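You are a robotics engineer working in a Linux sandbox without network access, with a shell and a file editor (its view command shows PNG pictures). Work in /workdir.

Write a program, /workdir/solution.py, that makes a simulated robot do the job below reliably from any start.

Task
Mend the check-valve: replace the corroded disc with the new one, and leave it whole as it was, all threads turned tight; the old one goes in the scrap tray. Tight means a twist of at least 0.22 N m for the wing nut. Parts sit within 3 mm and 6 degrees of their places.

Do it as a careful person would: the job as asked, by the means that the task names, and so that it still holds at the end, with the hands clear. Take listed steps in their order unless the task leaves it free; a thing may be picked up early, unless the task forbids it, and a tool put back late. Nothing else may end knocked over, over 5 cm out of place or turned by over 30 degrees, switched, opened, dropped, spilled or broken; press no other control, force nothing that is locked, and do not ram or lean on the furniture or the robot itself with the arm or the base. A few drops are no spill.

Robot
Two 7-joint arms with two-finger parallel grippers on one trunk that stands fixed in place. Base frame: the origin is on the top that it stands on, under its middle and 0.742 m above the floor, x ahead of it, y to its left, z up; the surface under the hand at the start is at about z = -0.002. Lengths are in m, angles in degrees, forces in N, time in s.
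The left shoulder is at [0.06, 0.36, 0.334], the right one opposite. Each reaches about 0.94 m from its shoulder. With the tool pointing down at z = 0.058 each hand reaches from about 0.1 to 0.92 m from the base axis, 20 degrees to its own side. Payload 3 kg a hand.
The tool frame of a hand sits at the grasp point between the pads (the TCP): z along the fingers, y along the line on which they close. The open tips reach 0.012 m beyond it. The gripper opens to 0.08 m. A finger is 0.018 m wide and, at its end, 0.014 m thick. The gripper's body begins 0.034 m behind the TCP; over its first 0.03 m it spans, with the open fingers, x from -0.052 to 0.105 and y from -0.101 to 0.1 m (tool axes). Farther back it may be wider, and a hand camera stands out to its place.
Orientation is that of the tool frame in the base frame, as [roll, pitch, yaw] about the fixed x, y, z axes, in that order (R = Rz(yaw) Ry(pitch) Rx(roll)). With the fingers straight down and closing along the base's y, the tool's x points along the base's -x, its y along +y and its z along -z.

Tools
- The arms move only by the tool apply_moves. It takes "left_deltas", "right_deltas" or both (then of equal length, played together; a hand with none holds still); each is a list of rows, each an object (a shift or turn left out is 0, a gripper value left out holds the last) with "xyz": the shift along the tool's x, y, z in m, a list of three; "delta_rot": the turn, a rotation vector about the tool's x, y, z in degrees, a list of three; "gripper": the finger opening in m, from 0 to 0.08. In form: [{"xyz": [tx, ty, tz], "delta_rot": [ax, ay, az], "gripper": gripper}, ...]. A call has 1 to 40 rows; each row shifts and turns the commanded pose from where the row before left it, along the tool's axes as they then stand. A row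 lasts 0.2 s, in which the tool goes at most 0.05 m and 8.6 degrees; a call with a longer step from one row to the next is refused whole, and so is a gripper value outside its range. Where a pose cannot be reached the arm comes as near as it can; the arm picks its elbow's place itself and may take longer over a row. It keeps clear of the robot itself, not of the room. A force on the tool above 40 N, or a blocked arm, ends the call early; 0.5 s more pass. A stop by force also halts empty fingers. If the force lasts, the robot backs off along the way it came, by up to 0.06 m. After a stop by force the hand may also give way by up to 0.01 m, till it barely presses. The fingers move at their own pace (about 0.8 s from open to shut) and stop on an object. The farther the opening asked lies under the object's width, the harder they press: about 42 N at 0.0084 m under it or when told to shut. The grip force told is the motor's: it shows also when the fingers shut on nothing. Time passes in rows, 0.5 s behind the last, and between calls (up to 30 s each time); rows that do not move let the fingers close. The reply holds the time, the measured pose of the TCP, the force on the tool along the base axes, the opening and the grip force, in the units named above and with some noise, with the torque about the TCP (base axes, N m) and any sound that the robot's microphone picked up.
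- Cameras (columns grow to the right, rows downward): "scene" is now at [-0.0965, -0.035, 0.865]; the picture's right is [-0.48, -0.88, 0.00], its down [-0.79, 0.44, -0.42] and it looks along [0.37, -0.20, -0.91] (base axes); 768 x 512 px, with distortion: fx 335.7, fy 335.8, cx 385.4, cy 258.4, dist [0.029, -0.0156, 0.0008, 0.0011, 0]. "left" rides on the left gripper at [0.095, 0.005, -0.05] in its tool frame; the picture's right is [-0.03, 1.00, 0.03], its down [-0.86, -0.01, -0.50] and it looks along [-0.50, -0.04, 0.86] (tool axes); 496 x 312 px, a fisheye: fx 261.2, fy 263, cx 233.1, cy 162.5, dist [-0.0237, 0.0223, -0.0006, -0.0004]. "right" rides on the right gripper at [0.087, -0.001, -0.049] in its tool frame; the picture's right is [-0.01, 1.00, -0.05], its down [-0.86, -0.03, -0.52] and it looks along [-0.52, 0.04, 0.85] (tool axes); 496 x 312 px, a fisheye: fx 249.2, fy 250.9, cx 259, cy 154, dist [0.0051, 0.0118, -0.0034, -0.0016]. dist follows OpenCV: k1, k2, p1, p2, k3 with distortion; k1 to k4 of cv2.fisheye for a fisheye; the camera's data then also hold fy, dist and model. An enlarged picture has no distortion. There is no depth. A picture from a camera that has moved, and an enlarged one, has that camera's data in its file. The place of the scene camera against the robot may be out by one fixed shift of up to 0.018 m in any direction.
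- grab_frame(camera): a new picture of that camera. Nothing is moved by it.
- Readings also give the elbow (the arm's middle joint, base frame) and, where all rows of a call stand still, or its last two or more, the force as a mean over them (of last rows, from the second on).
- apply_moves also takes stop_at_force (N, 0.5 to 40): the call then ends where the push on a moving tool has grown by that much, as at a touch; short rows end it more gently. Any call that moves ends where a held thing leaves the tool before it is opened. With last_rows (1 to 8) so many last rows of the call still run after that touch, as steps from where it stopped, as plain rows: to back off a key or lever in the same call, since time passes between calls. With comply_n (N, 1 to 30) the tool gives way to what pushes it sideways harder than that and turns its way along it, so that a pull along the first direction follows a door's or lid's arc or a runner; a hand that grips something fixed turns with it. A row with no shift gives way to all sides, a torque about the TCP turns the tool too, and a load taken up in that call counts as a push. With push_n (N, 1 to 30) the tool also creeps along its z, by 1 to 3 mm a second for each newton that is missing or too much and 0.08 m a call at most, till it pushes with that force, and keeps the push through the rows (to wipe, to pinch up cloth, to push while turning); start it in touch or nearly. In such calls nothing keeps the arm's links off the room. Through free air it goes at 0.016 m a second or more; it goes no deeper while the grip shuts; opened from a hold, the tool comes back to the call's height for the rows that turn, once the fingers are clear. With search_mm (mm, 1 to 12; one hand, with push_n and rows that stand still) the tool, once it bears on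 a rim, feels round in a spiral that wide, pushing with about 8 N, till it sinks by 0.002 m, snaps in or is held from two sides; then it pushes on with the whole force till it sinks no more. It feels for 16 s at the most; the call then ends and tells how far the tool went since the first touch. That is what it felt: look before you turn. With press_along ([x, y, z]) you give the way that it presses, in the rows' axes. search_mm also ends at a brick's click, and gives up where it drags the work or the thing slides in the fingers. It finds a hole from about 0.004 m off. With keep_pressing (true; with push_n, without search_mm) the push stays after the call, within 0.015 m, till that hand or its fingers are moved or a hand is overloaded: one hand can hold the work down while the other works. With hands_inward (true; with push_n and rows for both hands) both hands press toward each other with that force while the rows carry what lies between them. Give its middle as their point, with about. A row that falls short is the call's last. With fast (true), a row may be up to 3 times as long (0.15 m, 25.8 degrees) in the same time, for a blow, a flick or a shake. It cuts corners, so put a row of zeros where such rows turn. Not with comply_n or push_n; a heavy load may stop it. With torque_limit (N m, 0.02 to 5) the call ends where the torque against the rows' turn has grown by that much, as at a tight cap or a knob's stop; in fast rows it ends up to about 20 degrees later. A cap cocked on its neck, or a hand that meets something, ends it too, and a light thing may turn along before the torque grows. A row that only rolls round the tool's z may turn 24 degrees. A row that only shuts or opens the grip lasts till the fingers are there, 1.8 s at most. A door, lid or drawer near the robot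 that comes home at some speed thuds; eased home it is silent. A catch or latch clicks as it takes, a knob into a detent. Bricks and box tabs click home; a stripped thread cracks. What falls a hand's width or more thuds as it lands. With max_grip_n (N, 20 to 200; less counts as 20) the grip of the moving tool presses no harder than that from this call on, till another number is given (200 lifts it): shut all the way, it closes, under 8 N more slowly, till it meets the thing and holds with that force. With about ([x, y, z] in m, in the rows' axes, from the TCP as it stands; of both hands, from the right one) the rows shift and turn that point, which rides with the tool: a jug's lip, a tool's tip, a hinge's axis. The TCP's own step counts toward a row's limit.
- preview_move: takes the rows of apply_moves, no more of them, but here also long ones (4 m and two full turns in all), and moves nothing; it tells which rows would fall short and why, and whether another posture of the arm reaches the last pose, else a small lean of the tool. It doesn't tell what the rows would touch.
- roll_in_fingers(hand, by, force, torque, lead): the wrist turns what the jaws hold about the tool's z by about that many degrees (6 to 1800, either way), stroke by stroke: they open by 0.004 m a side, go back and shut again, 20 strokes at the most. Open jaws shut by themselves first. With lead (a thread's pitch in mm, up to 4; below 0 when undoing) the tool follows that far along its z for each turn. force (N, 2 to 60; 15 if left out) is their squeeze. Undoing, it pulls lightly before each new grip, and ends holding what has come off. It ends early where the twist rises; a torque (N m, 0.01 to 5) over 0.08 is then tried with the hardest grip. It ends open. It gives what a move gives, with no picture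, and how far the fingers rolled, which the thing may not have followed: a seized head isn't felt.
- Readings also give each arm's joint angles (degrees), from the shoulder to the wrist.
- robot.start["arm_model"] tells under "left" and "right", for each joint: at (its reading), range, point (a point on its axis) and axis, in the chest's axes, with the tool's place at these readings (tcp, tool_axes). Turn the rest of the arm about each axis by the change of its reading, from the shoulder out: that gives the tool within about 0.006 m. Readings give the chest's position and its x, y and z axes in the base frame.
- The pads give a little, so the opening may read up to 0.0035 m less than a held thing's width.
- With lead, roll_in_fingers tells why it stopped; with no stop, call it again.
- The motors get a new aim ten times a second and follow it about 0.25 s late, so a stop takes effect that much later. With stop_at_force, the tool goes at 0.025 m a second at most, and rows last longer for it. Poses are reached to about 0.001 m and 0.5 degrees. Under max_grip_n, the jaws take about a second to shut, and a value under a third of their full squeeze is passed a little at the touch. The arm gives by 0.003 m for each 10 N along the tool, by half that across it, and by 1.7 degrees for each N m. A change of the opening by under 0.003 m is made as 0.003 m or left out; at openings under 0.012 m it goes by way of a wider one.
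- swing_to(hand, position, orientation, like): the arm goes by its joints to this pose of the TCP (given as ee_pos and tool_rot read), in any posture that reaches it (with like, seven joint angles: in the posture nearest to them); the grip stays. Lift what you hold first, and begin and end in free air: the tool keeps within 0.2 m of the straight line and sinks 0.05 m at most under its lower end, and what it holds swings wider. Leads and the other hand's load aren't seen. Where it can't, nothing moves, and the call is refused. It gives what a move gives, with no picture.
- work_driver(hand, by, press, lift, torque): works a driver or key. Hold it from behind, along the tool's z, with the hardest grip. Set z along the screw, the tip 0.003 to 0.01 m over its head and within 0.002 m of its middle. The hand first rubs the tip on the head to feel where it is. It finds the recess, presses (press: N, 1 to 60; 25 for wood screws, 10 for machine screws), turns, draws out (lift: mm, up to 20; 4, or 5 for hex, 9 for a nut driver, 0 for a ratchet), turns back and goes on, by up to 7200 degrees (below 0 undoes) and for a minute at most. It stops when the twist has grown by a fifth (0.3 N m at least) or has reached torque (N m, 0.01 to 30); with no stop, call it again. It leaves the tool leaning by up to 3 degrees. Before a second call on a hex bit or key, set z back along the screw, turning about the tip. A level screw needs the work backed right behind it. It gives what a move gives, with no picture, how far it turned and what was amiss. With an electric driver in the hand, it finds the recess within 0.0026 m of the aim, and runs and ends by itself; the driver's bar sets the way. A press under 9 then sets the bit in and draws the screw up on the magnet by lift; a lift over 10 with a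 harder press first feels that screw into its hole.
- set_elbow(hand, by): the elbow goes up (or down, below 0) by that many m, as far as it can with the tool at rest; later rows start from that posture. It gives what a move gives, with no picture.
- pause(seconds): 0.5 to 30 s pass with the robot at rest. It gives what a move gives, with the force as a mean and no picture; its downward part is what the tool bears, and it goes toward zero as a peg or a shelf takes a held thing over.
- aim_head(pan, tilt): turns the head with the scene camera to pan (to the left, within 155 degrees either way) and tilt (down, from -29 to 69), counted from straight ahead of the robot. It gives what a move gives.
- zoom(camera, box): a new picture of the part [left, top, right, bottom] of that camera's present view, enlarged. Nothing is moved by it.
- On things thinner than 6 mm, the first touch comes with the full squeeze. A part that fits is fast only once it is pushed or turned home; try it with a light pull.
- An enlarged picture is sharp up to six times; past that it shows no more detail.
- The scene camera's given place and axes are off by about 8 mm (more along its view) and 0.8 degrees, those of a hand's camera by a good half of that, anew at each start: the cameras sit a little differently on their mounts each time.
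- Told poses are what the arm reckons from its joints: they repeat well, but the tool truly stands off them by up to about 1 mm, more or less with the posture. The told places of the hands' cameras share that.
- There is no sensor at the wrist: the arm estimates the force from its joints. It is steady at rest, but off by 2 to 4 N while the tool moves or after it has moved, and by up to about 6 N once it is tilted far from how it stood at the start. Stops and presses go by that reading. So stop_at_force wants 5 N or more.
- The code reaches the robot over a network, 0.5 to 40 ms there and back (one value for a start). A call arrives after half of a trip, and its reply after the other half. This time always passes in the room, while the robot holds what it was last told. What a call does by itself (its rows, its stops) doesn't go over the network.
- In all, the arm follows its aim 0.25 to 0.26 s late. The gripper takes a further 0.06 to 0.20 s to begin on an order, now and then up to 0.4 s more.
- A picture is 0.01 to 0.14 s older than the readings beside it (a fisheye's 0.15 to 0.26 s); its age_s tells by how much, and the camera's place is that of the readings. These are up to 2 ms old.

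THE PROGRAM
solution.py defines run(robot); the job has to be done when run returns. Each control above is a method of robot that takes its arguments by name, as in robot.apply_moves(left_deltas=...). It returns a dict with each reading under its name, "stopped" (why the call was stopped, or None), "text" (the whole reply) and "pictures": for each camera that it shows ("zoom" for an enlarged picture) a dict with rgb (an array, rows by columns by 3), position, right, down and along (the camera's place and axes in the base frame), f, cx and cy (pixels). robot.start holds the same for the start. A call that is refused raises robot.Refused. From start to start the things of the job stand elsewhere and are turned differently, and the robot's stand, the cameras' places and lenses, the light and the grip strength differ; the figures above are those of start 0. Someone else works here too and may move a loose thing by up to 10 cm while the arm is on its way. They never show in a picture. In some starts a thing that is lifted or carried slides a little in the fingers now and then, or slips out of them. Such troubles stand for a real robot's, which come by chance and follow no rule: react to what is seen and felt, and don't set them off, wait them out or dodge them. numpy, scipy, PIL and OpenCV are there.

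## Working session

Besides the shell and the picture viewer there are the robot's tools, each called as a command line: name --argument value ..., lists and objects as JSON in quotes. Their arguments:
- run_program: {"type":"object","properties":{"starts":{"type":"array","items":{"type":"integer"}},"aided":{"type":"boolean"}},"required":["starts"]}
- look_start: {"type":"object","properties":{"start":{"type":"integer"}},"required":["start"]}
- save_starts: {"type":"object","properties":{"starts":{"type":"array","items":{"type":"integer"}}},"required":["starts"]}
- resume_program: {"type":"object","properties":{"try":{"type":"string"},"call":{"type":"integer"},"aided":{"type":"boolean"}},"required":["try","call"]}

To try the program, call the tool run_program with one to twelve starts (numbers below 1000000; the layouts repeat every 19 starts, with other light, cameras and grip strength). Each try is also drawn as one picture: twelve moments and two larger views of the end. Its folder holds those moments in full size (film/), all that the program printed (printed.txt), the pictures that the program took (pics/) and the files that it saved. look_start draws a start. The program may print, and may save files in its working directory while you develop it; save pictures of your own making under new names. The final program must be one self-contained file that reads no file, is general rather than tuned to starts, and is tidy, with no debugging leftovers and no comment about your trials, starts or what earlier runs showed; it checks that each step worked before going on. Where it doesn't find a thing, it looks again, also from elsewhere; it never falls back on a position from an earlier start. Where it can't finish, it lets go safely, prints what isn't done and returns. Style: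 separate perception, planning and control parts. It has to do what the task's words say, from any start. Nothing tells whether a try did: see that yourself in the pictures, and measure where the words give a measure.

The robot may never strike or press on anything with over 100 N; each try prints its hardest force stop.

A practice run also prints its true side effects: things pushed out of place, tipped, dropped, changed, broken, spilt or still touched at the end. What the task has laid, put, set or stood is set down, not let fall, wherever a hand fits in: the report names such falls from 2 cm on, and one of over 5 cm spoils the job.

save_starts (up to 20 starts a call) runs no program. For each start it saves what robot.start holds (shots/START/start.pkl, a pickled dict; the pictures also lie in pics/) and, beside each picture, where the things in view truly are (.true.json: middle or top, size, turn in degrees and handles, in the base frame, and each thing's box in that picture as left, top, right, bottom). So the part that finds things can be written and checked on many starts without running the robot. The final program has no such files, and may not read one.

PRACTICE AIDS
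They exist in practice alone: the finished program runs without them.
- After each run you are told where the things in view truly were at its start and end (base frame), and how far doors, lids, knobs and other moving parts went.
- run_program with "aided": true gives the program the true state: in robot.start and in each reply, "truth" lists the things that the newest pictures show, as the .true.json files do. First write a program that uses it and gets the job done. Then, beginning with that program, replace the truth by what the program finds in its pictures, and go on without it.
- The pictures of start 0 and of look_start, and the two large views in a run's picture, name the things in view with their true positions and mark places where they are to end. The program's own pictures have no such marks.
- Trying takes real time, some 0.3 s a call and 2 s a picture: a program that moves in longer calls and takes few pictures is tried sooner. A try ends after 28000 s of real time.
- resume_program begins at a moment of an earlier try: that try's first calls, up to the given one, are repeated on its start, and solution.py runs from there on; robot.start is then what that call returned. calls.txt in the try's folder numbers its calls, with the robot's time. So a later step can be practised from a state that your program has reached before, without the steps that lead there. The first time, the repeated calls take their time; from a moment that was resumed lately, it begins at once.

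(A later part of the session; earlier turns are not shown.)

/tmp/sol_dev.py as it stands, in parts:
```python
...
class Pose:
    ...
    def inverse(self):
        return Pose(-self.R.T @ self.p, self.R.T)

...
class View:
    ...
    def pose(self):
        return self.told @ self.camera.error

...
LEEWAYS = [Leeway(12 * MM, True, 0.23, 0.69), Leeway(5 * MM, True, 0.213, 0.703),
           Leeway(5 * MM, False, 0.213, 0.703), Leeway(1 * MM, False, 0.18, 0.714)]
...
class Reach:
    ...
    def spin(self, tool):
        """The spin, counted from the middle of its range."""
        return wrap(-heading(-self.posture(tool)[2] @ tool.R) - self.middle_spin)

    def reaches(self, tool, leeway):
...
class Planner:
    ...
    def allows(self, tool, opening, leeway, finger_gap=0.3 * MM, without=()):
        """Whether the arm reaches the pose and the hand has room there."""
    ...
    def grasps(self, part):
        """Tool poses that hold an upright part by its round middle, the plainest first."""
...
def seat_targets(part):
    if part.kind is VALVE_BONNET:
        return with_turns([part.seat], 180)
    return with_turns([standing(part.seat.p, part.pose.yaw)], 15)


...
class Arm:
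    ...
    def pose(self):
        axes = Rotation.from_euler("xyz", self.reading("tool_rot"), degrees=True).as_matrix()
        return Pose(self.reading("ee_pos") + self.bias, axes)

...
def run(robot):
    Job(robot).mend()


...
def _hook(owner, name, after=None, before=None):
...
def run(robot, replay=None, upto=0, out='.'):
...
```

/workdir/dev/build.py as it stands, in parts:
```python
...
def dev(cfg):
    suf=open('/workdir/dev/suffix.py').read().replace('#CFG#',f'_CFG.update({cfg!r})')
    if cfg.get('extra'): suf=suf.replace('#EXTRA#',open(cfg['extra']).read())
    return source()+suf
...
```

```bash
cd /workdir && cat src/g_*.py; cat dev/build.py dev/suffix.py
```

```text
from f_control import *
# ---------------------------------------------------------------------------
# The job
# ---------------------------------------------------------------------------

TRIES = 5
MOST_STROKES = 18
TIGHT = 0.6
EVERYTHING = 1.0


class Job:
    def __init__(self, robot):
        self.robot = robot
        chest = Pose(robot.start["chest position"], np.transpose(robot.start["chest axes"]))
        reaches = {side: Reach(robot.start["arm_model"][side], chest) for side in ("left", "right")}
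        self.world = World([standing(reach.shoulder * [1, 1, 0], PARK_BEARING[side])
                            for side, reach in reaches.items()])
        self.arm, self.idle = (Arm(robot, side, Planner(self.world, reach)) for side, reach in reaches.items())
        self.nuts, self.bonnet, self.old, self.new = [], None, None, None

    # Looking

    def view_from(self, point, distance, slant):
        arm = self.arm
        poses = arm.planner.viewpoints(arm.camera, point, distance, slant, AJAR)
        if not poses:
            raise Mishap("no place to look from")
        return poses

    def find_valve(self):
        scene = self.robot.start["pictures"]["scene"]
        places = valve_places(View(scene, Camera(scene))) + [np.array([0.35, y, 0]) for y in (-0.25, 0, 0.25)]
        for place in places:
            self.arm.travel(max(self.view_from(place, 0.45, 20), key=lambda tool: tool.R[1, 0]), AJAR)
            view = self.arm.look(place, EVERYTHING)
            for seen in valve_places(view):
                valve = match_valve(self.arm.look(seen, 0.18), CLOSED_VALVE, seen, range(-180, 0, 6))
                if valve:
                    return valve.at(standing(valve.pose.p, valve.pose.yaw)), view
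        raise Mishap("the valve is not to be seen")

    def look_round_valve(self, count):
        """Close pictures of the valve from many sides, and wide ones from the farther places."""
        arm, middle = self.arm, self.world.valve.middle
        poses = [pose for distance, slant in ((0.19, 30), (0.2, 0), (0.22, 45), (0.33, 0), (0.33, 30))
                 for pose in arm.planner.viewpoints(arm.camera, middle, distance, slant, AJAR)]
        close, wide = [], []
        for pose in sorted(most_varied(poses, count, [arm.pose]), key=arm.planner.reach.spin):
            arm.travel(pose, AJAR)
            close.append(arm.look(middle, 0.125))
            if np.linalg.norm(close[-1].pose.p - middle) > 0.3:
                wide.append(arm.look(middle, EVERYTHING))
        return close, wide

    def survey(self):
        world = self.world
        self.idle.park()
        world.valve, first = self.find_valve()
        world.leaflet = find_leaflet([first], world.valve)
        close, wide = self.look_round_valve(6)
        valve = calibrate(close, world.valve, 0.04)
        if not valve:
            raise Mishap("the pictures of the valve do not agree")
        self.arm.camera.calibrated = True
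        world.valve = valve = Thing(BODY, valve.pose, valve.size)
        world.leaflet = find_leaflet([first] + wide, valve)
        self.nuts = [Part("wing nut", WING_NUT, valve, [x, 0, NUT_SEAT]) for x in (-STUD_X, STUD_X)]
        self.bonnet = Part("bonnet", VALVE_BONNET, valve, [0, 0, BONNET_SEAT])
        self.old = Part("corroded disc", OLD_DISC, valve, [0, 0, DISC_SEAT])
        self.new = Part("new disc", NEW_DISC, valve, [0, 0, DISC_SEAT])
        self.new.lost = True
        world.parts = self.nuts + [self.bonnet, self.old, self.new]
        trays = [find_tray(view, world.table, world.things()) for view in [first] + wide]
        world.tray = max(trays, key=lambda pair: pair[1])[0]
        for view in [first] + wide:
            for thing in spot_part(view, self.new, world.table, world.things())[:1] if self.new.lost else []:
                self.new.pose, self.new.lost = thing.pose, False
        world.map = BenchMap([first] + wide + close, world)

    def use(self, arm):
        """Makes this the arm at work, and fits its camera and its reckoning to the valve the first time."""
        if arm is not self.arm:
            self.arm.park()
            self.arm, self.idle = arm, self.arm
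            arm.swing(heading(self.world.valve.pose.p - arm.planner.reach.shoulder))
        if not arm.camera.calibrated:
            known = self.world.valve
            shape = CLOSED_VALVE if self.bonnet.over_seat < 3 * MM else BODY
            valve = calibrate(self.look_round_valve(5)[0], Thing(shape, known.pose, known.size), 0)
            if not valve:
                raise Mishap("the pictures of the valve do not agree")
            arm.bias = arm.bias + known.pose.p - valve.pose.p
            arm.camera.calibrated = True

    def measure(self, part):
        """Takes the part's exact pose from a close picture."""
        view, others = self.arm.look(part.middle, part.radius + 12 * MM), self.world.things(part)
        if part.kind is WING_NUT and part.over_seat < 15 * MM:
            match, share = match_on_stud([view], part, others)
        else:
            match, share = match_part(view, part, others, 10 * MM, range(-20, 21, 10))
        part.lost = share < ENOUGH_SUPPORT
        if part.lost:
            raise Mishap(f"the {part.name} is not where it was")
        part.pose = match.pose

    def measure_hold(self):
        arm, part = self.arm, self.arm.load.part
        view = arm.look(part.middle, part.radius + 8 * MM)
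        match, share = match_held(view, part, arm.pose, self.world.things(part))

    # Handling

    def choose(self, plan):
        """Sets to work the arm for which plan(planner, leeway) gives something with the most leeway."""
        for leeway, arm in itertools.product(LEEWAYS, (self.arm, self.idle)):
            result = plan(arm.planner, leeway)
            if result:
                self.use(arm)
                return result
        raise Mishap("neither hand has room or reach for it")

    def approach(self, part, plan):
        """Brings a hand over the part and gives the planned grasp, set right by a look from there."""
        for _ in range(3):
            grasp = self.choose(plan)
            self.arm.travel(self.arm.planner.above(grasp, part.opening), part.opening)
            before = part.pose
            self.measure(part)
            if np.linalg.norm(part.pose.p - before.p) < 4 * MM and (part.over_seat < 15 * MM or np.linalg.norm(before.rotvec_to(part.pose)) < 8):
                return part.pose @ before.inverse() @ grasp
        raise Mishap(f"the {part.name} does not keep still")

    def pick(self, part, plan):
        grasp = self.approach(part, plan)
        arm = self.arm
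        over = grasp.shifted((arm.aim.p[2] - grasp.p[2]) * Z)
        arm.move(line(arm.aim, over) + line(over, grasp, 5 * MM) + [grasp], stop_at_force=10)
        arm.move([SHUT, grasp])
        if abs(arm.width - part.width) > 4 * MM:
            raise Mishap(f"the fingers missed the {part.name}")
        self.take_up(part)

    def take_up(self, part):
        arm = self.arm
        hold = arm.pose.inverse() @ part.pose
        arm.load = Load(part, hold.shifted(-hold(part.grip) * Y))
        arm.rise()
        self.measure_hold()

    def set_down(self, targets, rise=0.0):
        """Carries the load to the first target that will do and lowers it; rise is where it should touch."""
        arm, part = self.arm, self.arm.load.part
        plans = (arm.planner.placing(part, arm.load.hold, targets, leeway) for leeway in LEEWAYS)
        target = next(filter(None, plans), None)
        if not target:
            raise Mishap(f"no room to set the {part.name} down")
        arm.travel(arm.planner.above(target @ arm.load.hold.inverse(), arm.width, arm.load))
        self.measure_hold()
        left = arm.lower(target.shifted(rise * Z) @ arm.load.hold.inverse(), 5 * MM)
        if left > 2.5 * MM:
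            raise Mishap(f"the {part.name} met something {left / MM:.0f} mm early")
        return target

    def let_go(self, target):
        part = self.arm.load.part
        self.arm.release(part.opening)
        part.pose = target
        self.arm.rise()
        self.measure(part)

    def bring(self, part, targets):
        self.pick(part, lambda planner, leeway: planner.transfer(part, targets, leeway))
        self.let_go(self.set_down(targets))

    def stroke(self, nut, way, step, **options):
        """Takes a new grip on a nut on its stud and turns it; way 1 tightens. Gives why it was stopped, or None."""
        arm = self.arm
        grasp, angle = arm.planner.stroke(nut, way)
        over = grasp.shifted(25 * MM * Z)
        back = arm.planner.reach.spin(grasp) - arm.planner.reach.spin(arm.aim)
        raised = over @ turn(-back * Z)
        arm.move([nut.opening] + line(arm.aim, raised) + [raised] + roll(raised, back) + [over]
                 + line(over, grasp, 13 * MM) + [grasp, SHUT])
        hold, level = arm.pose.inverse() @ nut.pose, arm.pose.p[2]
        drawn = grasp.shifted(-way * MM * Z)
        tug = [] if way > 0 else [(grasp @ turn(angle * Z)).shifted(4.5 * MM * Z)]
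        stopped = arm.play([drawn] + roll(drawn, angle, step) + tug, **options)
        turned = arm.planner.reach.spin(arm.pose) - arm.planner.reach.spin(grasp)
        if arm.pose.p[2] > level + 2.2 * MM:
            nut.pose = arm.pose @ hold
            return "free"
        height = max(nut.over_seat - turned / 360 * PITCH, 0)
        nut.pose = standing(nut.seat.p + height * Z, nut.pose.yaw - turned)
        return stopped

    def take_off(self, nut):
        def plan(planner, leeway):
            return planner.can_turn(nut, leeway) and planner.stroke(nut, -1)[0]

        for count in range(MOST_STROKES):
            if count < 2:
                if count:
                    self.arm.release(nut.opening)
                self.approach(nut, plan)
            if self.stroke(nut, -1, 23 if count else 12) == "free":
                self.take_up(nut)
                return self.let_go(self.set_down(bench_targets(self.world, nut)))
        raise Mishap("a wing nut does not come off")

    def put_on(self, nut):
        self.pick(nut, lambda planner, leeway: planner.transfer(nut, seat_targets(nut), leeway))
        arm = self.arm
        spin = arm.planner.reach.spin
        targets = sorted(seat_targets(nut), key=lambda target: spin(target @ arm.load.hold.inverse()))
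        self.set_down(targets, THREAD_LENGTH * MM * nut.size)
        pressed = arm.pose.shifted(-1.5 * MM * Z)
        arm.move([pressed] + roll(pressed, 90 - spin(pressed), 12), torque_limit=TIGHT)
        arm.load = None
        nut.pose = standing(nut.seat.p + nut.over_seat * Z, nut.pose.yaw)
        for _ in range(7):
            if self.stroke(nut, 1, 23, torque_limit=TIGHT):
                break
        arm.release(nut.opening)
        arm.rise()
        self.measure(nut)

    def tighten(self, nut):
        self.approach(nut, lambda planner, leeway: planner.can_turn(nut, leeway) and planner.stroke(nut, 1)[0])
        for _ in range(MOST_STROKES):
            if self.stroke(nut, 1, 7, torque_limit=TIGHT):
                self.arm.release(nut.opening)
                self.arm.rise()
                return self.measure(nut)
        raise Mishap("a wing nut does not get tight")

    def mend(self):
        self.survey()
        for nut in self.nuts:
            self.take_off(nut)
        self.bring(self.bonnet, bench_targets(self.world, self.bonnet))
        self.bring(self.old, tray_targets(self.world, self.old))
        self.bring(self.new, seat_targets(self.new))
        self.bring(self.bonnet, seat_targets(self.bonnet))
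        for nut in self.nuts:
            self.put_on(nut)
        for nut in self.nuts[::-1] * 2:
            self.tighten(nut)
        self.arm.park()


def run(robot):
    Job(robot).mend()
"""python3 dev/build.py [final | key=value ...]"""
import sys,glob
def source():
    parts=[]
    for i,f in enumerate(sorted(glob.glob('/workdir/src/*.py'))):
        s=open(f).read()
        if i: s=s.split('\n',1)[1]
        parts.append(s.strip('\n'))
    return '\n\n\n'.join(parts)+'\n'
def dev(cfg):
    suf=open('/workdir/dev/suffix.py').read().replace('#CFG#',f'_CFG.update({cfg!r})')
    if cfg.get('extra'): suf=suf.replace('#EXTRA#',open(cfg['extra']).read())
    return source()+suf
if __name__=='__main__':
    a=sys.argv[1:]
    if a==['final']: s=source()
    else:
        cfg=dict(x.split('=',1) for x in a)
        if 'upto' in cfg: cfg['upto']=int(cfg['upto'])
        s=dev(cfg)
    compile(s,'solution.py','exec'); open('/workdir/solution.py','w').write(s); print(len(source().split('\n')),'lines')


# ======== DEV ONLY ========
import pickle as _pk, traceback as _tb, time as _time, os as _os
np.set_printoptions(precision=1, suppress=True, linewidth=200)
_real_run = run
_CFG = dict(stop=None, replay=None, upto=0)
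#CFG#
class _Stop(BaseException): pass
class _Rec:
    def __init__(s, robot, replay=None, upto=0):
        s._r = robot; s.Refused = robot.Refused; s.log = []; s.old = replay; s.upto = upto
        s.start = replay[0][2] if replay else robot.start
        s.log.append(('start', {}, s.start)); s.truth = {}; s.clock = 0
    def __getattr__(s, name):
        def call(**k):
            n = len(s.log)
            if s.old and n <= s.upto:
                if n >= len(s.old) or s.old[n][0] != name: raise _Stop(f'replay diverged at {n}: {name} vs {s.old[n][0] if n < len(s.old) else None}')
                r = s.old[n][2]
            else:
                try: r = getattr(s._r, name)(**k)
                except s.Refused as e: r = {'refused': str(e)}
            s.log.append((name, k, r))
            if 'refused' in r: print('   REFUSED', name, r['refused']); raise s.Refused(r['refused'])
            s.clock = r.get('clock', s.clock)
            if r.get('truth'): s.truth = r['truth']
            ex = [l for l in r.get('text', '').split('\n') if not l.startswith(('left_', 'right_', 'chest', 'head', 'clock', 'left joints', 'right joints'))]
            if name != 'zoom' and (r.get('stopped') or any('reach' in l or 'sound' in l or 'hear' in l or 'clear' in l for l in ex)): print(f'   [{n}] {name}', ' '.join(ex).replace('; the commanded pose', ';')[:200])
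            return r
        return call
_R = None; _IMS = []
def _err(name, t):
    T = _R.truth['things'] if isinstance(_R.truth, dict) and _R.truth else _R.truth
    c = [x for x in T if name in x['name'] and 'centre' in x]
    if not c or t is None: return ''
    x = min(c, key=lambda x: np.linalg.norm(np.array(x['centre']) - t.middle))
    return f"err {(t.middle - x['centre']) * 1e3} yaw {wrap(t.pose.yaw - x['yaw'], 180):.1f} tilt {t.pose.tilt:.1f}/{x['tilt']}"
def _over(v, things, others=(), text=''):
    im = np.ascontiguousarray((255 * (v.rgb[:, :, ::-1] / 255.) ** 0.7).astype(np.uint8))
    for k, t in enumerate(things):
        if t is None: continue
        i, o = t.shape.edges_seen_from(t.local(v.pose.p)); P = t.placed(t.shape.points[i]); sh = v.shows(P, [x for x in others if x is not t])
        for x, y in v.project(P[sh]): cv2.circle(im, (int(round(x)), int(round(y))), 2, [(0, 255, 255), (255, 255, 0), (255, 0, 255), (0, 255, 0)][k % 4], -1)
    text = f'{len(_IMS)} [{len(_R.log) - 1}] {text}'
    cv2.putText(im, text, (3, 20), 0, .7, (0, 0, 0), 4); cv2.putText(im, text, (3, 20), 0, .7, (255, 255, 255), 2)
    _IMS.append(im); return f'#{len(_IMS) - 1}'
def _hook(owner, name, after=None, before=None):
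    d = globals() if owner is None else None
    f = d.get(name) if d else getattr(owner, name, None)
    if f is None: return
    def g(*a, **k):
        if before: before(*a, **k)
        r = f(*a, **k)
        try:
            if after: after(r, *a, **k)
        except Exception as e: print('hook', name, repr(e))
        return r
    if d: d[name] = g
    else: setattr(owner, name, g)
def _p(*a): print(f'[{len(_R.log) - 1}] {_R.clock:.0f}s', *a)
def _d(t): return 'None' if t is None else f'{t.pose.p * 1e3} yaw {t.pose.yaw:.1f}'
_hook(None, 'match_part', lambda r, v, part, others, *a, **k: _p('match', part.name, _d(r[0]), f'sup {r[1]:.2f}', _err(part.name, r[0]), _over(v, [r[0]], others, f'{part.name} {r[1]:.2f}')))
_hook(None, 'match_on_stud', lambda r, vs, part, others: _p('stud', f'h {(r[0].pose.p[2] - part.seat.p[2]) * 1e3:.2f} (was {part.over_seat * 1e3:.2f}) yaw {wrap(r[0].pose.yaw - part.seat.yaw, 180):.0f} dyaw {wrap(r[0].pose.yaw - part.pose.yaw, 180):.0f}', f'sup {r[1]:.2f}', _err(part.name, r[0]), _over(vs[-1], [r[0]], others, f'stud {r[1]:.2f}')))
def _held(r, v, part, tool, others, *a):
    if r[0] is None: return _p('held', part.name, 'none', _over(v, [], others, 'held'))
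    g = part.grip; _p('held', part.name, 'shift', (r[0].pose(g) - part.pose(g)) @ tool.R * 1e3, 'turn', part.pose.R @ part.pose.rotvec_to(r[0].pose) @ tool.R, f'sup {r[1]:.2f}', _err(part.name, r[0]), '| assumed', _err(part.name, part), _over(v, [r[0]], others, f'held {r[1]:.2f}'))
_hook(None, 'match_held', _held)
_hook(None, 'calibrate', lambda r, vs, *a: _p('calib', _d(r), r and f'size {r.size:.4f}', 'cam', vs[0].camera.error.p * 1e3, Pose().rotvec_to(vs[0].camera.error), r and [f'{support([v], r):.2f}' + _over(v, [r]) for v in vs]))
_hook(None, 'find_leaflet', lambda r, v, *a: _p('leaflet', _d(r), r and r.shape.corners.max(0)[1] * 2, _err('valve leaflet', r), _over(v[0], [r])))
_hook(None, 'find_tray', lambda r, v, t, others: _p('tray', _d(r[0]), r[0] and r[0].shape.corners.max(0) * 2e3, f'sup {r[1]:.2f}', _err('scrap tray', r[0]), _over(v, [r[0]], others)))
_hook(None, 'spot_part', lambda r, v, part, *a: _p('spot', part.name, [_d(t) + ' ' + _err(part.name, t) for t in r], _over(v, r[:4], (), 'spot')))
_hook(Arm, 'lower', lambda r, a, *x, **k: _p(f'lowered, left {r * 1e3:.1f}', 'F', a.reading('ft_force')))
_hook(Job, 'stroke', lambda r, j, nut, way, *a, **k: _p('stroke', way, f'dz {(j.arm.pose.p[2] - j.arm.aim.p[2]) * 1e3:.1f} h {nut.over_seat * 1e3:.1f} w {j.arm.width * 1e3:.1f} F', j.arm.reading('ft_force'), 'T', j.arm.reading('torque')[2], 'elbow', j.arm.reading('elbow')[2], _err('wing nut', nut)))
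for _n in ('survey', 'take_off', 'bring', 'put_on', 'tighten', 'search', 'stand_up', 'recover'):
    _hook(Job, _n, before=lambda j, *a, _n=_n, **k: _p('==', _n, getattr(a[0], 'name', '') if a else '', j.arm.side))
def _mi(self, *a): Exception.__init__(self, *a); _p('MISHAP', *a)
Mishap.__init__ = _mi
def _map(r, m, views, w):
    H = m.heights - m.corner[2]; im = np.zeros(H.shape + (3,), np.uint8); im[H > .01] = 128; im[H > .1] = 255
    for t in w.things(): im.reshape(-1, 3)[t.distance(m.cells + [0, 0, .003]) < .002] = (0, 0, 255)
    _IMS.append(cv2.resize(im[::-1, ::-1], (496, 496), interpolation=cv2.INTER_NEAREST))
_hook(BenchMap, '__init__', _map)
def _stop(*a, **k): raise _Stop('asked')
if _CFG['stop']: _hook(Job, _CFG['stop'], _stop)
if _CFG.get('loose'): Arm.arrive = lambda s, steps, opening=None, **o: s.move(steps + [steps[-1]] * 2, opening, **o)
#EXTRA#
def run(robot, replay=None, upto=0, out='.'):
    global _R
    if _CFG['replay']: replay = _pk.load(open(_CFG['replay'], 'rb')); upto = _CFG['upto']
    _R = _Rec(robot, replay, upto); t0 = _time.time(); c0 = _time.process_time()
    try: _real_run(_R)
    except _Stop as e: print('stop:', e)
    except Exception: print(_tb.format_exc())
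    if out == '.': _pk.dump(_R.log, open('log.pkl', 'wb'))
    for i, im in enumerate(_IMS): cv2.imwrite(f'{out}/ov{i:03d}.jpg', im)
    print(f'calls {len(_R.log)} clock {_R.clock:.0f} real {_time.time() - t0:.0f} cpu {_time.process_time() - c0:.0f}')
```

```bash
cd /workdir; cat dev/tplan.py dev/replay.py dev/calls.py dev/ed.py dev/mont.py tab.py; cat runs/017_start4/printed.txt | cut -c1-220
```

```text
import sys,pickle,time; sys.path[:0]=['/workdir/src','/workdir/dev','/workdir']
from e_planning import *
from tab import truth
np.set_printoptions(precision=3,suppress=True)
for s in range(19):
    d=pickle.load(open(f'/workdir/shots/{s}/start.pkl','rb')); T=truth(s)
    chest=Pose(d['chest position'],np.array(d['chest axes']).T)
    RE={h:Reach(d['arm_model'][h],chest) for h in('left','right')}
    w=World([r.shoulder for r in RE.values()])
    b=T['valve bonnet'][0]; nd=T['new disc'][0]; tz=nd['foot_top_z'][0]
    w.valve=Thing(BODY,standing([*b['centre'][:2],tz],b['yaw']),b['size'][0]/.1376)
    l=T['valve leaflet'][0]; w.leaflet=Thing(leaflet_shape(l['size'][0]+.02),standing([*l['centre'][:2],tz],l['yaw']+90)@Pose([-l['size'][1]/2,0,0]))
    t=T['scrap tray'][0]; w.tray=Thing(tray_shape(*t['size'][:2]),standing([*t['centre'][:2],tz],t['yaw']))
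    nuts=[Part('nut',WING_NUT,w.valve,[x,0,NUT_SEAT]) for x in(-STUD_X,STUD_X)]; bon=Part('b',VALVE_BONNET,w.valve,[0,0,BONNET_SEAT]); old=Part('o',OLD_DISC,w.valve,[0,0,DISC_SEAT]); new=Part('n',NEW_DISC,w.valve,[0,0,DISC_SEAT]); new.pose=Pose([*nd['centre'][:2],tz])
    PL={h:Planner(w,RE[h]) for h in RE}
    o=f'{s:2d}'
    if s<3:
      for h in RE:
        tool=Pose(d[h+'_ee_pos'],Rotation.from_euler('xyz',d[h+'_tool_rot'],degrees=True).as_matrix()); print(RE[h].posture(tool)[0],d[h+'_elbow'],RE[h].spin(tool)+RE[h].middle_spin,d[h+'_joint angles'][6])
    t0=time.time()
    for part,tg,parts in [(nuts[0],seat_targets(nuts[0]),nuts+[bon,new]),(nuts[1],seat_targets(nuts[1]),nuts+[bon,new]),(bon,seat_targets(bon),[new,bon]),(old,tray_targets(w,old),[new,old]),(new,seat_targets(new),[new])]:
        w.parts=parts; r='NONE'
        for k,h in itertools.product(range(4),('left','right')):
            g=PL[h].transfer(part,tg,LEEWAYS[k])
            if g: r=f'{h[0]}{k} yaw{g.yaw:4.0f} lean{180-g.tilt:3.0f}'; break
        o+=f' | {part.name} {r}'
    w.parts=nuts+[bon,new]; t1=time.time()
    o+=str([[len(PL[h].viewpoints(Camera(d['pictures'][h],Pose(d[h+'_ee_pos'],Rotation.from_euler('xyz',d[h+'_tool_rot'],degrees=True).as_matrix())),w.valve.middle,dist,sl,0.08)) for dist,sl in((.2,0),(.2,30),(.22,45),(.33,0),(.33,30))] for h in RE])
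    print(o,round(t1-t0,1),round(time.time()-t1,1))
"""python3 dev/replay.py RUNDIR : replays the logged replies through the current source; overlays in /workdir/pics/rp"""
import sys,pickle,os,glob; sys.path.insert(0,'/workdir/dev')
from build import dev
class Fake:
    class Refused(Exception): pass
os.makedirs('/workdir/pics/rp',exist_ok=True); [os.remove(f) for f in glob.glob('/workdir/pics/rp/*')]
cfg=dict(x.split('=',1) for x in sys.argv[2:])
open('/tmp/sol_dev.py','w').write(dev(cfg)); sys.path.insert(0,'/tmp'); import sol_dev
sol_dev.run(Fake,pickle.load(open(glob.glob(f'/workdir/runs/{sys.argv[1]}*')[0]+'/log.pkl','rb')),10**6,'/workdir/pics/rp')
import sys,pickle,glob
L=pickle.load(open(glob.glob(f'/workdir/runs/{sys.argv[1]}*')[0]+'/log.pkl','rb'))
a,b=(int(sys.argv[2]),int(sys.argv[3])) if len(sys.argv)>3 else (0,len(L))
for i,(n,k,r) in list(enumerate(L))[a:b+1]:
    if n=='zoom' or 'clock' not in r: print(i,n,k); continue
    h=k.get('hand') or ('right' if 'right_deltas' in k else 'left')
    print(i,n[:5],h[0],len(k.get(h+'_deltas',[])),{x:y for x,y in k.items() if 'deltas' not in x} or '',r['clock'],r[h+'_ee_pos'],r[h+'_tool_rot'],'J',[round(x) for x in r[h+'_joint angles']],'E',[round(x,2) for x in r[h+'_elbow']],'F',r[h+'_ft_force'],'T',r[h+'_torque'][2],'w',r[h+'_gripper_width'],r['stopped'] or '')
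import glob
def sub(mod,old,new,n=1):
    p=glob.glob(f'/workdir/src/{mod}_*.py')[0] if len(mod)==1 else mod; s=open(p).read()
    assert s.count(old)>=1,(mod,old)
    assert n==0 or s.count(old)==n,(mod,old,s.count(old))
    open(p,'w').write(s.replace(old,new))
def between(mod,a,b,new):
    p=glob.glob(f'/workdir/src/{mod}_*.py')[0] if len(mod)==1 else mod; s=open(p).read()
    i=s.index(a); j=s.index(b,i+1) if b else len(s)
    open(p,'w').write(s[:i]+new+s[j:])
import sys,cv2,numpy as np
def mont(ims,cols,out,scale=1.0):
    ims=[cv2.imread(i) if isinstance(i,str) else i for i in ims]
    if scale!=1: ims=[cv2.resize(i,None,fx=scale,fy=scale,interpolation=cv2.INTER_AREA if scale<1 else cv2.INTER_CUBIC) for i in ims]
    h=max(i.shape[0] for i in ims);w=max(i.shape[1] for i in ims)
    rows=(len(ims)+cols-1)//cols
    M=np.zeros((rows*h,cols*w,3),np.uint8)
    for k,i in enumerate(ims):
        if i.ndim==2: i=cv2.cvtColor(i,cv2.COLOR_GRAY2BGR)
        M[k//cols*h:k//cols*h+i.shape[0],k%cols*w:k%cols*w+i.shape[1]]=i
    cv2.imwrite(out,M)
if __name__=='__main__': mont(sys.argv[3:],int(sys.argv[1]),'/workdir/pics/v.png',float(sys.argv[2]))
import pickle,json,sys,glob,os,numpy as np
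def truth(s):
    seen={};
    for c in ['scene','right','left']:
        for t in json.load(open(f'/workdir/shots/{s}/pics/000_{c}.true.json'))['things']:
            if 'top' in t: continue
            l=seen.setdefault(t['name'],[])
            if all(x['centre']!=t['centre'] for x in l): l.append(t)
    return seen
if __name__=='__main__':
  for s in sorted((int(x) for x in os.listdir('shots')),key=lambda s:(s%19,s)):
    T=truth(s); o=f'{s:3d}'
    for n in ['wing nut','new disc','scrap tray']:
        for t in T.get(n,[]):
            x,y,_=t['centre']; o+=f' |{n[0]} {x:.2f},{y:.2f} R{np.hypot(x-.06,y+.36):.2f} L{np.hypot(x-.06,y-.36):.2f}'
    print(o, T['valve bonnet'][0]['size'][0],T['valve bonnet'][0]['yaw'])
[0] 0s == survey  left
[5] 9s leaflet [ 521.2 -293.3  -13.9] yaw -6.0 0.44999999999999996 err [ 7.6 22.3 -2.9] yaw 89.0 tilt 0.0/0 #0
[19] 35s calib [ 361.  -350.2   -7.5] yaw -94.4 size 0.9778 cam [-3.2  2.8  2.8] [ 0.2 -0.2  0.4] ['0.70#1', '0.74#2', '0.54#3', '0.59#4', '0.59#5', '0.73#6']
[19] 35s leaflet [ 517.9 -311.4   -7.5] yaw -6.0 0.47 err [4.4 4.2 3.5] yaw 89.0 tilt 0.0/0 #7
[19] 35s tray [ 381.2 -568.5   -7.5] yaw 84.8 [118.4 148.9  60. ] sup 0.57 err [-2.8  1.5 -0.5] yaw 1.8 tilt 0.0/0 #8
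[19] 35s tray None None sup 0.00  #9
[19] 35s tray None None sup 0.00  #10
[19] 35s spot new disc ['[ 350.8 -174.7   -7.5] yaw 1.1 err [-0.2  0.3  0.6] yaw -64.9 tilt 0.0/0', '[   96.2 -1284.5    -7.5] yaw -0.5 err [ -254.8 -1109.5     0.6] yaw -66.5 tilt 0.0/0', '[  196.  -1169.6    -7.5] yaw 
[19] 35s == take_off wing nut left
[21] 42s stud h 1.13 (was 0.00) yaw 52 dyaw 52 sup 0.89 err [ 0.3 -0.3  1.6] yaw 0.4 tilt 0.0/0 #13
[23] 51s stroke -1 dz -3.8 h 1.8 w 15.1 F [-2.5  0.3 -6.7] T 0.08 elbow 0.4831 err [ 0.3 -0.3  1.3] yaw 0.0 tilt 0.0/0
[26] 60s stud h 1.09 (was 1.83) yaw 75 dyaw 0 sup 0.86 err [ 0.2 -0.5  0.6] yaw 0.3 tilt 0.0/0 #14
[28] 65s stroke -1 dz -3.8 h 1.7 w 15.1 F [-1.3  3.7 -5.3] T 0.02 elbow 0.483 err [ 0.3 -0.3  1.2] yaw 1.1 tilt 0.0/0
[30] 73s stroke -1 dz -4.1 h 2.3 w 15.1 F [-2.   1.1 -5.3] T 0.13 elbow 0.4831 err [ 0.3 -0.3  0.8] yaw 1.1 tilt 0.0/0
[32] 81s stroke -1 dz -4.0 h 3.0 w 15.1 F [-2.6  1.5 -8.4] T -0.04 elbow 0.4839 err [ 0.3 -0.3  0.4] yaw 0.9 tilt 0.0/0
[34] 89s stroke -1 dz -3.5 h 3.6 w 15.1 F [-3.   0.2 -7.5] T 0.02 elbow 0.4841 err [ 0.3 -0.3  1.1] yaw 1.9 tilt 0.0/0
[36] 97s stroke -1 dz -4.7 h 4.2 w 15.1 F [-2.9  0.7 -7.7] T -0.01 elbow 0.4838 err [ 0.3 -0.3  0.7] yaw 1.9 tilt 0.0/0
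[38] 105s stroke -1 dz -4.5 h 4.8 w 15.1 F [-3.8  1.7 -4.8] T -0.06 elbow 0.4841 err [ 0.3 -0.3  1.3] yaw 2.1 tilt 0.0/0
[40] 112s stroke -1 dz -4.1 h 5.5 w 15.1 F [-0.8 -2.9 -4.6] T 0.08 elbow 0.4852 err [ 0.3 -0.3  1. ] yaw 2.5 tilt 0.0/0
[42] 120s stroke -1 dz -0.2 h 10.5 w 15.1 F [0.6 0.5 0.7] T -0.04 elbow 0.4869 err [-0.2  0.   1. ] yaw 2.2 tilt 0.4/0
[44] 121s held wing nut shift [-0.7 -0.1  0.3] turn [-0.   0.3  2.1] sup 0.84 err [ 0.4 -0.1  0.8] yaw 0.0 tilt 0.1/0 | assumed err [-0.2  0.2  1.2] yaw 2.1 tilt 0.3/0 #15
[46] 128s held wing nut shift [-0.9  0.2  0.2] turn [-0.1  0.4  2.1] sup 0.82 err [ 0.3 -0.2  0.7] yaw 0.0 tilt 0.4/0 | assumed err [-0.5 -0.1  1. ] yaw 2.1 tilt 0.1/0 #16
   [47] apply_moves stopped in row 15 (left hand): the force on the tool changed by as much as was asked; now lies on the row's line, as far along as the tool got
[47] 132s lowered, left 0.3 F [-1.6 -0.1  1.7]
[50] 135s match wing nut [ 241.4 -171.4   -7.5] yaw -21.9 sup 0.86 err [0.4 0.6 0.6] yaw 0.1 tilt 0.0/0 #17
[50] 135s == take_off wing nut left
[65] 171s calib [ 361.  -350.7   -8.3] yaw -94.8 size 0.9778 cam [ 3.2 -7.5 -6. ] [ 0.   0.  -0.2] ['0.58#18', '0.51#19', '0.77#20', '0.72#21', '0.66#22']
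[67] 175s stud h -0.36 (was 0.00) yaw -0 dyaw -0 sup 0.81 err [ 1.8 -0.1  1.1] yaw 0.5 tilt 0.0/0 #23
[69] 183s stroke -1 dz -3.3 h 0.4 w 15.1 F [ 1.4 -4.7 -9.4] T -0.12 elbow 0.6548 err [ 0.8 -0.1  0.9] yaw 0.9 tilt 0.0/0
[72] 191s stud h -0.09 (was 0.41) yaw 40 dyaw -1 sup 0.85 err [1.1 0.2 0.4] yaw 0.1 tilt 0.0/0 #24
[74] 198s stroke -1 dz -4.5 h 0.5 w 15.1 F [  2.3  -3.5 -19.4] T 0.0 elbow 0.6539 err [ 0.8 -0.1  0. ] yaw -0.7 tilt 0.0/0
[76] 205s stroke -1 dz -3.5 h 1.2 w 15.1 F [  3.8   1.4 -17.8] T -0.03 elbow 0.6542 err [ 0.8 -0.1  0.7] yaw -0.8 tilt 0.0/0
[78] 213s stroke -1 dz -3.8 h 1.8 w 15.1 F [  2.5   3.2 -17.7] T -0.05 elbow 0.6542 err [ 0.8 -0.1  0.3] yaw -1.6 tilt 0.0/0
[80] 220s stroke -1 dz -3.6 h 2.4 w 15.1 F [  3.7   0.9 -18.6] T -0.07 elbow 0.6541 err [ 0.8 -0.1  0.9] yaw -1.5 tilt 0.0/0
[82] 228s stroke -1 dz -3.9 h 3.0 w 15.1 F [  3.9   1.7 -18.1] T -0.06 elbow 0.654 err [ 0.8 -0.1  0.5] yaw -1.6 tilt 0.0/0
[84] 236s stroke -1 dz -4.1 h 3.7 w 15.1 F [  3.3   1.9 -14.1] T -0.03 elbow 0.653 err [ 0.8 -0.1  0.2] yaw -2.9 tilt 0.0/0
[86] 243s stroke -1 dz -4.1 h 4.3 w 15.1 F [  2.6   0.5 -13.8] T -0.09 elbow 0.654 err [ 0.8 -0.1  0.8] yaw -3.4 tilt 0.0/0
[88] 251s stroke -1 dz -4.1 h 4.9 w 15.1 F [  3.6   2.7 -15.3] T -0.09 elbow 0.654 err [ 0.8 -0.1  0.4] yaw -3.7 tilt 0.0/0
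[90] 259s stroke -1 dz -0.3 h 9.4 w 15.1 F [-2.3  1.6 -1.1] T -0.13 elbow 0.654 err [-0.3  1.   0.9] yaw -3.3 tilt 0.3/0
[92] 260s held wing nut shift [-0.3  0.5  0.1] turn [ 0.4 -0.5 -3.5] sup 0.87 err [-0.7  0.5  0.6] yaw -0.2 tilt 0.7/0 | assumed err [-0.1  0.5  0.7] yaw -3.7 tilt 0.4/0 #25
[94] 265s held wing nut shift [-0.2  0.5  0.2] turn [-0.4 -0.5 -3.6] sup 0.83 err [-1.3  0.6  0.4] yaw 0.0 tilt 0.2/0 | assumed err [-1.   1.   0.6] yaw -3.5 tilt 0.4/0 #26
   [95] apply_moves stopped in row 14 (right hand): the force on the tool changed by as much as was asked; now lies on the row's line, as far along as the tool got
[95] 269s lowered, left 0.0 F [-1.  -0.7  1.2]
[98] 271s match wing nut [292.  -80.3  -7.5] yaw 175.0 sup 0.83 err [ 1.  -0.3  0.6] yaw -0.0 tilt 0.0/0 #27
[98] 271s == bring bonnet right
[100] 277s match bonnet [ 360.5 -349.5   59.4] yaw -94.7 sup 0.69 err [-0.5  0.5  0.9] yaw 0.3 tilt 0.0/0 #28
[104] 283s held bonnet shift [-0.1  0.6  0.1] turn [0.  0.3 0.1] sup 0.78 err [-0.5  1.3  0.6] yaw 0.2 tilt 0.3/0 | assumed err [-0.4  0.7  0.8] yaw 0.3 tilt 0.2/0 #29
[106] 289s held bonnet shift [-0.1  0.4  0.1] turn [ 0.   0.3 -0. ] sup 0.80 err [-0.5  1.1  0.3] yaw -0.3 tilt 0.4/0 | assumed err [-0.6  0.7  0.4] yaw -0.3 tilt 0.3/0 #30
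   [107] apply_moves stopped in row 16 (right hand): the force on the tool changed by as much as was asked; now lies on the row's line, as far along as the tool got
[107] 293s lowered, left -0.3 F [-0.1 -1.7 -3.7]
[110] 296s match bonnet [311.1  48.8  -7.5] yaw -139.4 sup 0.81 err [0.1 0.8 1. ] yaw -0.4 tilt 0.0/0 #31
[110] 296s == bring corroded disc right
[112] 300s match corroded disc [ 360.3 -349.7   19.5] yaw -92.8 sup 0.50 err [-0.7  0.3  1.6] yaw 2.2 tilt 0.0/0 #32
[116] 306s held corroded disc shift [-0.1  0.3 -0.3] turn [ 0.  -0.4  0.8] sup 0.67 err [-0.1 -0.   1.8] yaw 1.4 tilt 0.4/0 | assumed err [-0.4 -0.4  1.5] yaw 2.2 tilt 0.0/0 #33
[118] 310s held corroded disc shift [ 0.2  0.4 -0.1] turn [ 0.  -0.5  1. ] sup 0.71 err [-0.8  0.3  1.5] yaw 0.7 tilt 0.6/0 | assumed err [-0.8  0.   1.3] yaw 1.7 tilt 0.0/0 #34
   [119] apply_moves stopped in row 15 (right hand): the force on the tool changed by as much as was asked; now lies on the row's line, as far along as the tool got
[119] 313s lowered, left 1.0 F [-0.3  0.4 -3. ]
[122] 316s match corroded disc [ 381.9 -568.7   -3.5] yaw -95.8 sup 0.70 err [-0.1  0.3  0.6] yaw 0.2 tilt 0.0/0 #35
[122] 316s == bring new disc right
[124] 320s match new disc [ 350.7 -174.8   -7.5] yaw -1.5 sup 0.83 err [-0.3  0.2  0.6] yaw -67.5 tilt 0.0/0 #36
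[128] 325s held new disc shift [0.6 0.3 0.1] turn [ 0.  -0.1  0.2] sup 0.81 err [-0.1  0.4  0.9] yaw -67.6 tilt 0.2/0 | assumed err [0.4 0.6 0.8] yaw -67.5 tilt 0.1/0 #37
[130] 328s held new disc shift [ 0.8  0.7 -0.4] turn [ 0.  -0.5  0. ] sup 0.79 err [-0.7  0.9  1.4] yaw -67.3 tilt 0.3/0 | assumed err [0.1 0.8 0.8] yaw -67.2 tilt 0.3/0 #38
   [131] apply_moves stopped in row 27 (right hand): the force on the tool changed by as much as was asked; now lies on the row's line, as far along as the tool got
[131] 334s lowered, left -0.4 F [-0.5  0.2 -1.1]
[134] 338s match new disc [ 360.4 -350.8   19.5] yaw 0.9 sup 0.57 err [-0.6  0.2  1.6] yaw -67.1 tilt 0.0/0 #39
[134] 338s == bring bonnet right
[139] 353s match bonnet [310.9  47.9  -7.5] yaw -139.0 sup 0.85 err [-0.1 -0.1  1. ] yaw 0.0 tilt 0.0/0 #40
[143] 358s held bonnet shift [ 0.4 -0.2  0.5] turn [ 0.1 -0.1  0.1] sup 0.75 err [-0.   0.3  0.6] yaw -0.1 tilt 0.1/0 | assumed err [ 0.2 -0.1  1.1] yaw 0.0 tilt 0.1/0 #41
[145] 363s held bonnet shift [ 0.1 -0.4  0.6] turn [ 0.   0.3 -0.2] sup 0.76 err [-0.3 -0.5  0.7] yaw -0.1 tilt 0.1/0 | assumed err [ 0.1 -0.3  1.3] yaw -0.3 tilt 0.4/0 #42
   [146] apply_moves stopped in row 24 (left hand): the force on the tool changed by as much as was asked; now lies on the row's line, as far along as the tool got
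[146] 369s lowered, left 0.6 F [-1.1  0.7 -0.9]
[149] 372s match bonnet [ 360.4 -350.3   59.4] yaw -94.4 sup 0.71 err [ 0.4 -0.3  0.9] yaw -0.4 tilt 0.0/0 #43
[149] 372s == put_on wing nut left
[151] 378s match wing nut [ 241.1 -171.3   -7.5] yaw -21.7 sup 0.86 err [0.1 0.7 0.6] yaw 0.3 tilt 0.0/0 #44
[155] 383s held wing nut shift [-0.3 -0.1 -0.1] turn [ 0.   0.1 -0.2] sup 0.79 err [-0.5  0.1  0.4] yaw 0.4 tilt 0.1/0 | assumed err [-0.3 -0.1  0.3] yaw 0.3 tilt 0.0/0 #45
[157] 392s held wing nut shift [-0.6  0.1  0.4] turn [-0.  -0.1 -0.1] sup 0.85 err [1.2 0.  0.8] yaw 0.5 tilt 0.3/0 | assumed err [ 0.8 -0.4  1.3] yaw 0.4 tilt 0.3/0 #46
   [158] apply_moves stopped in row 16 (left hand): the force on the tool changed by as much as was asked; now lies on the row's line, as far along as the tool got
[158] 396s lowered, left -2.1 F [-1.3  1.7  2. ]
[161] 408s stroke 1 dz 0.9 h 4.5 w 15.1 F [-1.2  1.2  3.2] T 0.05 elbow 0.4789 err [ 0.3 -0.3  1. ] yaw -0.1 tilt 0.0/0
[163] 414s stroke 1 dz 0.3 h 3.8 w 15.1 F [ 2.5 -1.4  0.6] T -0.03 elbow 0.476 err [ 0.3 -0.3  1.3] yaw 0.6 tilt 0.0/0
[165] 421s stroke 1 dz 0.8 h 3.2 w 15.1 F [-0.6  2.4  3.9] T 0.07 elbow 0.476 err [ 0.3 -0.3  0.7] yaw -0.1 tilt 0.0/0
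[167] 428s stroke 1 dz 0.8 h 2.6 w 15.1 F [-1.3  1.   4.5] T 0.15 elbow 0.4741 err [ 0.3 -0.3  1.1] yaw 0.7 tilt 0.0/0
[169] 434s stroke 1 dz 0.6 h 2.0 w 15.1 F [-0.2  0.8  2.9] T 0.0 elbow 0.4731 err [ 0.3 -0.3  0.5] yaw -0.4 tilt 0.0/0
[171] 441s stroke 1 dz 0.9 h 1.3 w 15.1 F [-2.   1.6  1.9] T -0.09 elbow 0.471 err [ 0.3 -0.3  0.8] yaw -0.4 tilt 0.0/0
[173] 448s stroke 1 dz 0.1 h 0.7 w 15.1 F [-2.4  0.3  1. ] T 0.0 elbow 0.47 err [ 0.3 -0.3  1.2] yaw 0.0 tilt 0.0/0
[176] 451s stud h 0.40 (was 0.71) yaw 75 dyaw 1 sup 0.88 err [ 0.2 -0.4  0.9] yaw 0.8 tilt 0.0/0 #47
[176] 451s == put_on wing nut left
[176] 451s MISHAP neither hand has room or reach for it
Traceback (most recent call last):
  File "solution.py", line 1415, in run
    try: _real_run(_R)
         ~~~~~~~~~^^^^
  File "solution.py", line 1323, in run
    Job(robot).mend()
    ~~~~~~~~~~~~~~~^^
  File "solution.py", line 1316, in mend
    self.put_on(nut)
    ~~~~~~~~~~~^^^^^
  File "solution.py", line 1377, in g
    r = f(*a, **k)
  File "solution.py", line 1282, in put_on
    self.pick(nut, lambda planner, leeway: planner.transfer(nut, seat_targets(nut), leeway))
    ~~~~~~~~~^^^^^^^^^^^^^^^^^^^^^^^^^^^^^^^^^^^^^^^^^^^^^^^^^^^^^^^^^^^^^^^^^^^^^^^^^^^^^^^
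  File "solution.py", line 1205, in pick
    grasp = self.approach(part, plan)
  File "solution.py", line 1196, in approach
    grasp = self.choose(plan)
  File "solution.py", line 1191, in choose
    raise Mishap("neither hand has room or reach for it")
<run_path>.Mishap: neither hand has room or reach for it

calls 177 clock 451 real 296 cpu 13
```

View /workdir/start0/pics/000_scene.png

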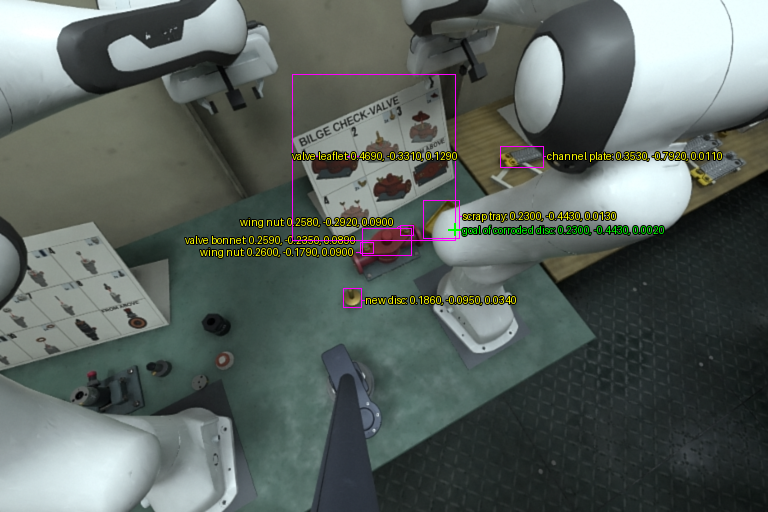

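```bash
cd /workdir && cat > /tmp/extra1.py <<'E'
_J=[]
_hook(Job,'__init__',lambda r,j,*a:_J.append(j))
E
cat > /tmp/dbg1.py <<'E'
import sys,pickle,os,glob; sys.path.insert(0,'/workdir/dev')
from build import dev
class Fake:
    class Refused(Exception): pass
open('/tmp/sol_dev.py','w').write(dev({'extra':'/tmp/extra1.py'})); sys.path.insert(0,'/tmp'); import sol_dev
import io,contextlib
with contextlib.redirect_stdout(io.StringIO()):
    sol_dev.run(Fake,pickle.load(open('/workdir/runs/017_start4/log.pkl','rb')),10**6,'/workdir/pics/rp')
from sol_dev import *
j=sol_dev._J[0]; nut=j.nuts[1]
print(nut.pose.p,nut.pose.yaw,nut.seat.p)
for arm in (j.arm,j.idle):
    P=arm.planner
    for lw in LEEWAYS:
        for g in P.grasps(nut):
            hold=g.inverse()@nut.pose
            print(arm.side,lw.gap,round(g.yaw),P.reach.reaches(g,lw),P.allows(g,nut.opening,lw,without=[nut]),round(P.reach.spin(g)),[ (int(P.reach.reaches(t@hold.inverse(),lw))+int(P.allows(t@hold.inverse(),nut.opening,lw,without=[nut]))) for t in seat_targets(nut)])
print([round(t.yaw) for t in seat_targets(nut)])
E
python3 /tmp/dbg1.py
```

```text
[ 0.3 -0.1 -0. ] 174.99352836819997 [ 0.4 -0.4  0.1]
left 0.012 -5 True True 78 [0, 0, 0, 0, 0, 0, 0, 0, 0, 0, 0, 0, 0, 0, 0, 0, 0, 0, 0, 0, 0, 0, 0, 0]
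left 0.012 175 True True -102 [0, 0, 0, 0, 0, 0, 0, 0, 0, 0, 0, 0, 0, 0, 0, 0, 0, 0, 0, 0, 0, 0, 0, 0]
left 0.005 -5 True True 78 [0, 0, 0, 0, 0, 0, 0, 0, 0, 0, 0, 0, 0, 0, 0, 0, 0, 0, 0, 0, 0, 0, 0, 0]
left 0.005 175 True True -102 [0, 0, 0, 0, 0, 0, 0, 0, 0, 0, 0, 0, 0, 0, 0, 0, 0, 0, 0, 0, 0, 0, 0, 0]
left 0.005 -5 True True 78 [0, 0, 0, 0, 0, 0, 0, 0, 0, 0, 0, 0, 0, 0, 0, 0, 0, 0, 0, 0, 0, 0, 0, 0]
left 0.005 175 True True -102 [0, 0, 0, 0, 0, 0, 0, 0, 0, 0, 0, 0, 0, 0, 0, 0, 0, 0, 0, 0, 0, 0, 0, 0]
left 0.001 -5 True True 78 [0, 0, 0, 0, 0, 0, 0, 0, 0, 0, 0, 0, 0, 0, 0, 0, 0, 0, 0, 0, 0, 0, 0, 0]
left 0.001 175 True True -102 [0, 0, 0, 0, 0, 0, 0, 0, 0, 0, 0, 0, 0, 0, 0, 0, 0, 0, 0, 0, 0, 0, 0, 0]
right 0.012 175 False False -80 [0, 0, 0, 0, 0, 0, 0, 0, 0, 0, 0, 0, 0, 0, 0, 0, 0, 0, 0, 0, 0, 0, 0, 0]
right 0.012 -5 False False 100 [0, 0, 0, 0, 0, 0, 0, 0, 0, 0, 0, 0, 0, 0, 0, 0, 0, 0, 0, 0, 0, 0, 0, 0]
right 0.005 175 False False -80 [0, 0, 0, 0, 0, 0, 0, 0, 0, 0, 0, 0, 0, 0, 0, 0, 0, 0, 0, 0, 0, 0, 0, 0]
right 0.005 -5 False False 100 [0, 0, 0, 0, 0, 0, 0, 0, 0, 0, 0, 0, 0, 0, 0, 0, 0, 0, 0, 0, 0, 0, 0, 0]
right 0.005 175 False False -80 [0, 0, 0, 0, 0, 0, 0, 0, 0, 0, 0, 0, 0, 0, 0, 0, 0, 0, 0, 0, 0, 0, 0, 0]
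right 0.005 -5 False False 100 [0, 0, 0, 0, 0, 0, 0, 0, 0, 0, 0, 0, 0, 0, 0, 0, 0, 0, 0, 0, 0, 0, 0, 0]
right 0.001 175 False False -80 [2, 2, 2, 2, 2, 2, 2, 2, 2, 2, 2, 2, 2, 2, 2, 0, 2, 0, 2, 0, 2, 0, 2, 2]
right 0.001 -5 False False 100 [2, 2, 0, 2, 0, 2, 0, 2, 0, 2, 2, 2, 2, 2, 2, 2, 2, 2, 2, 2, 2, 2, 2, 2]
[175, 160, -170, 145, -155, 130, -140, 115, -125, 100, -110, 85, -95, 70, -80, 55, -65, 40, -50, 25, -35, 10, -20, -5]
```

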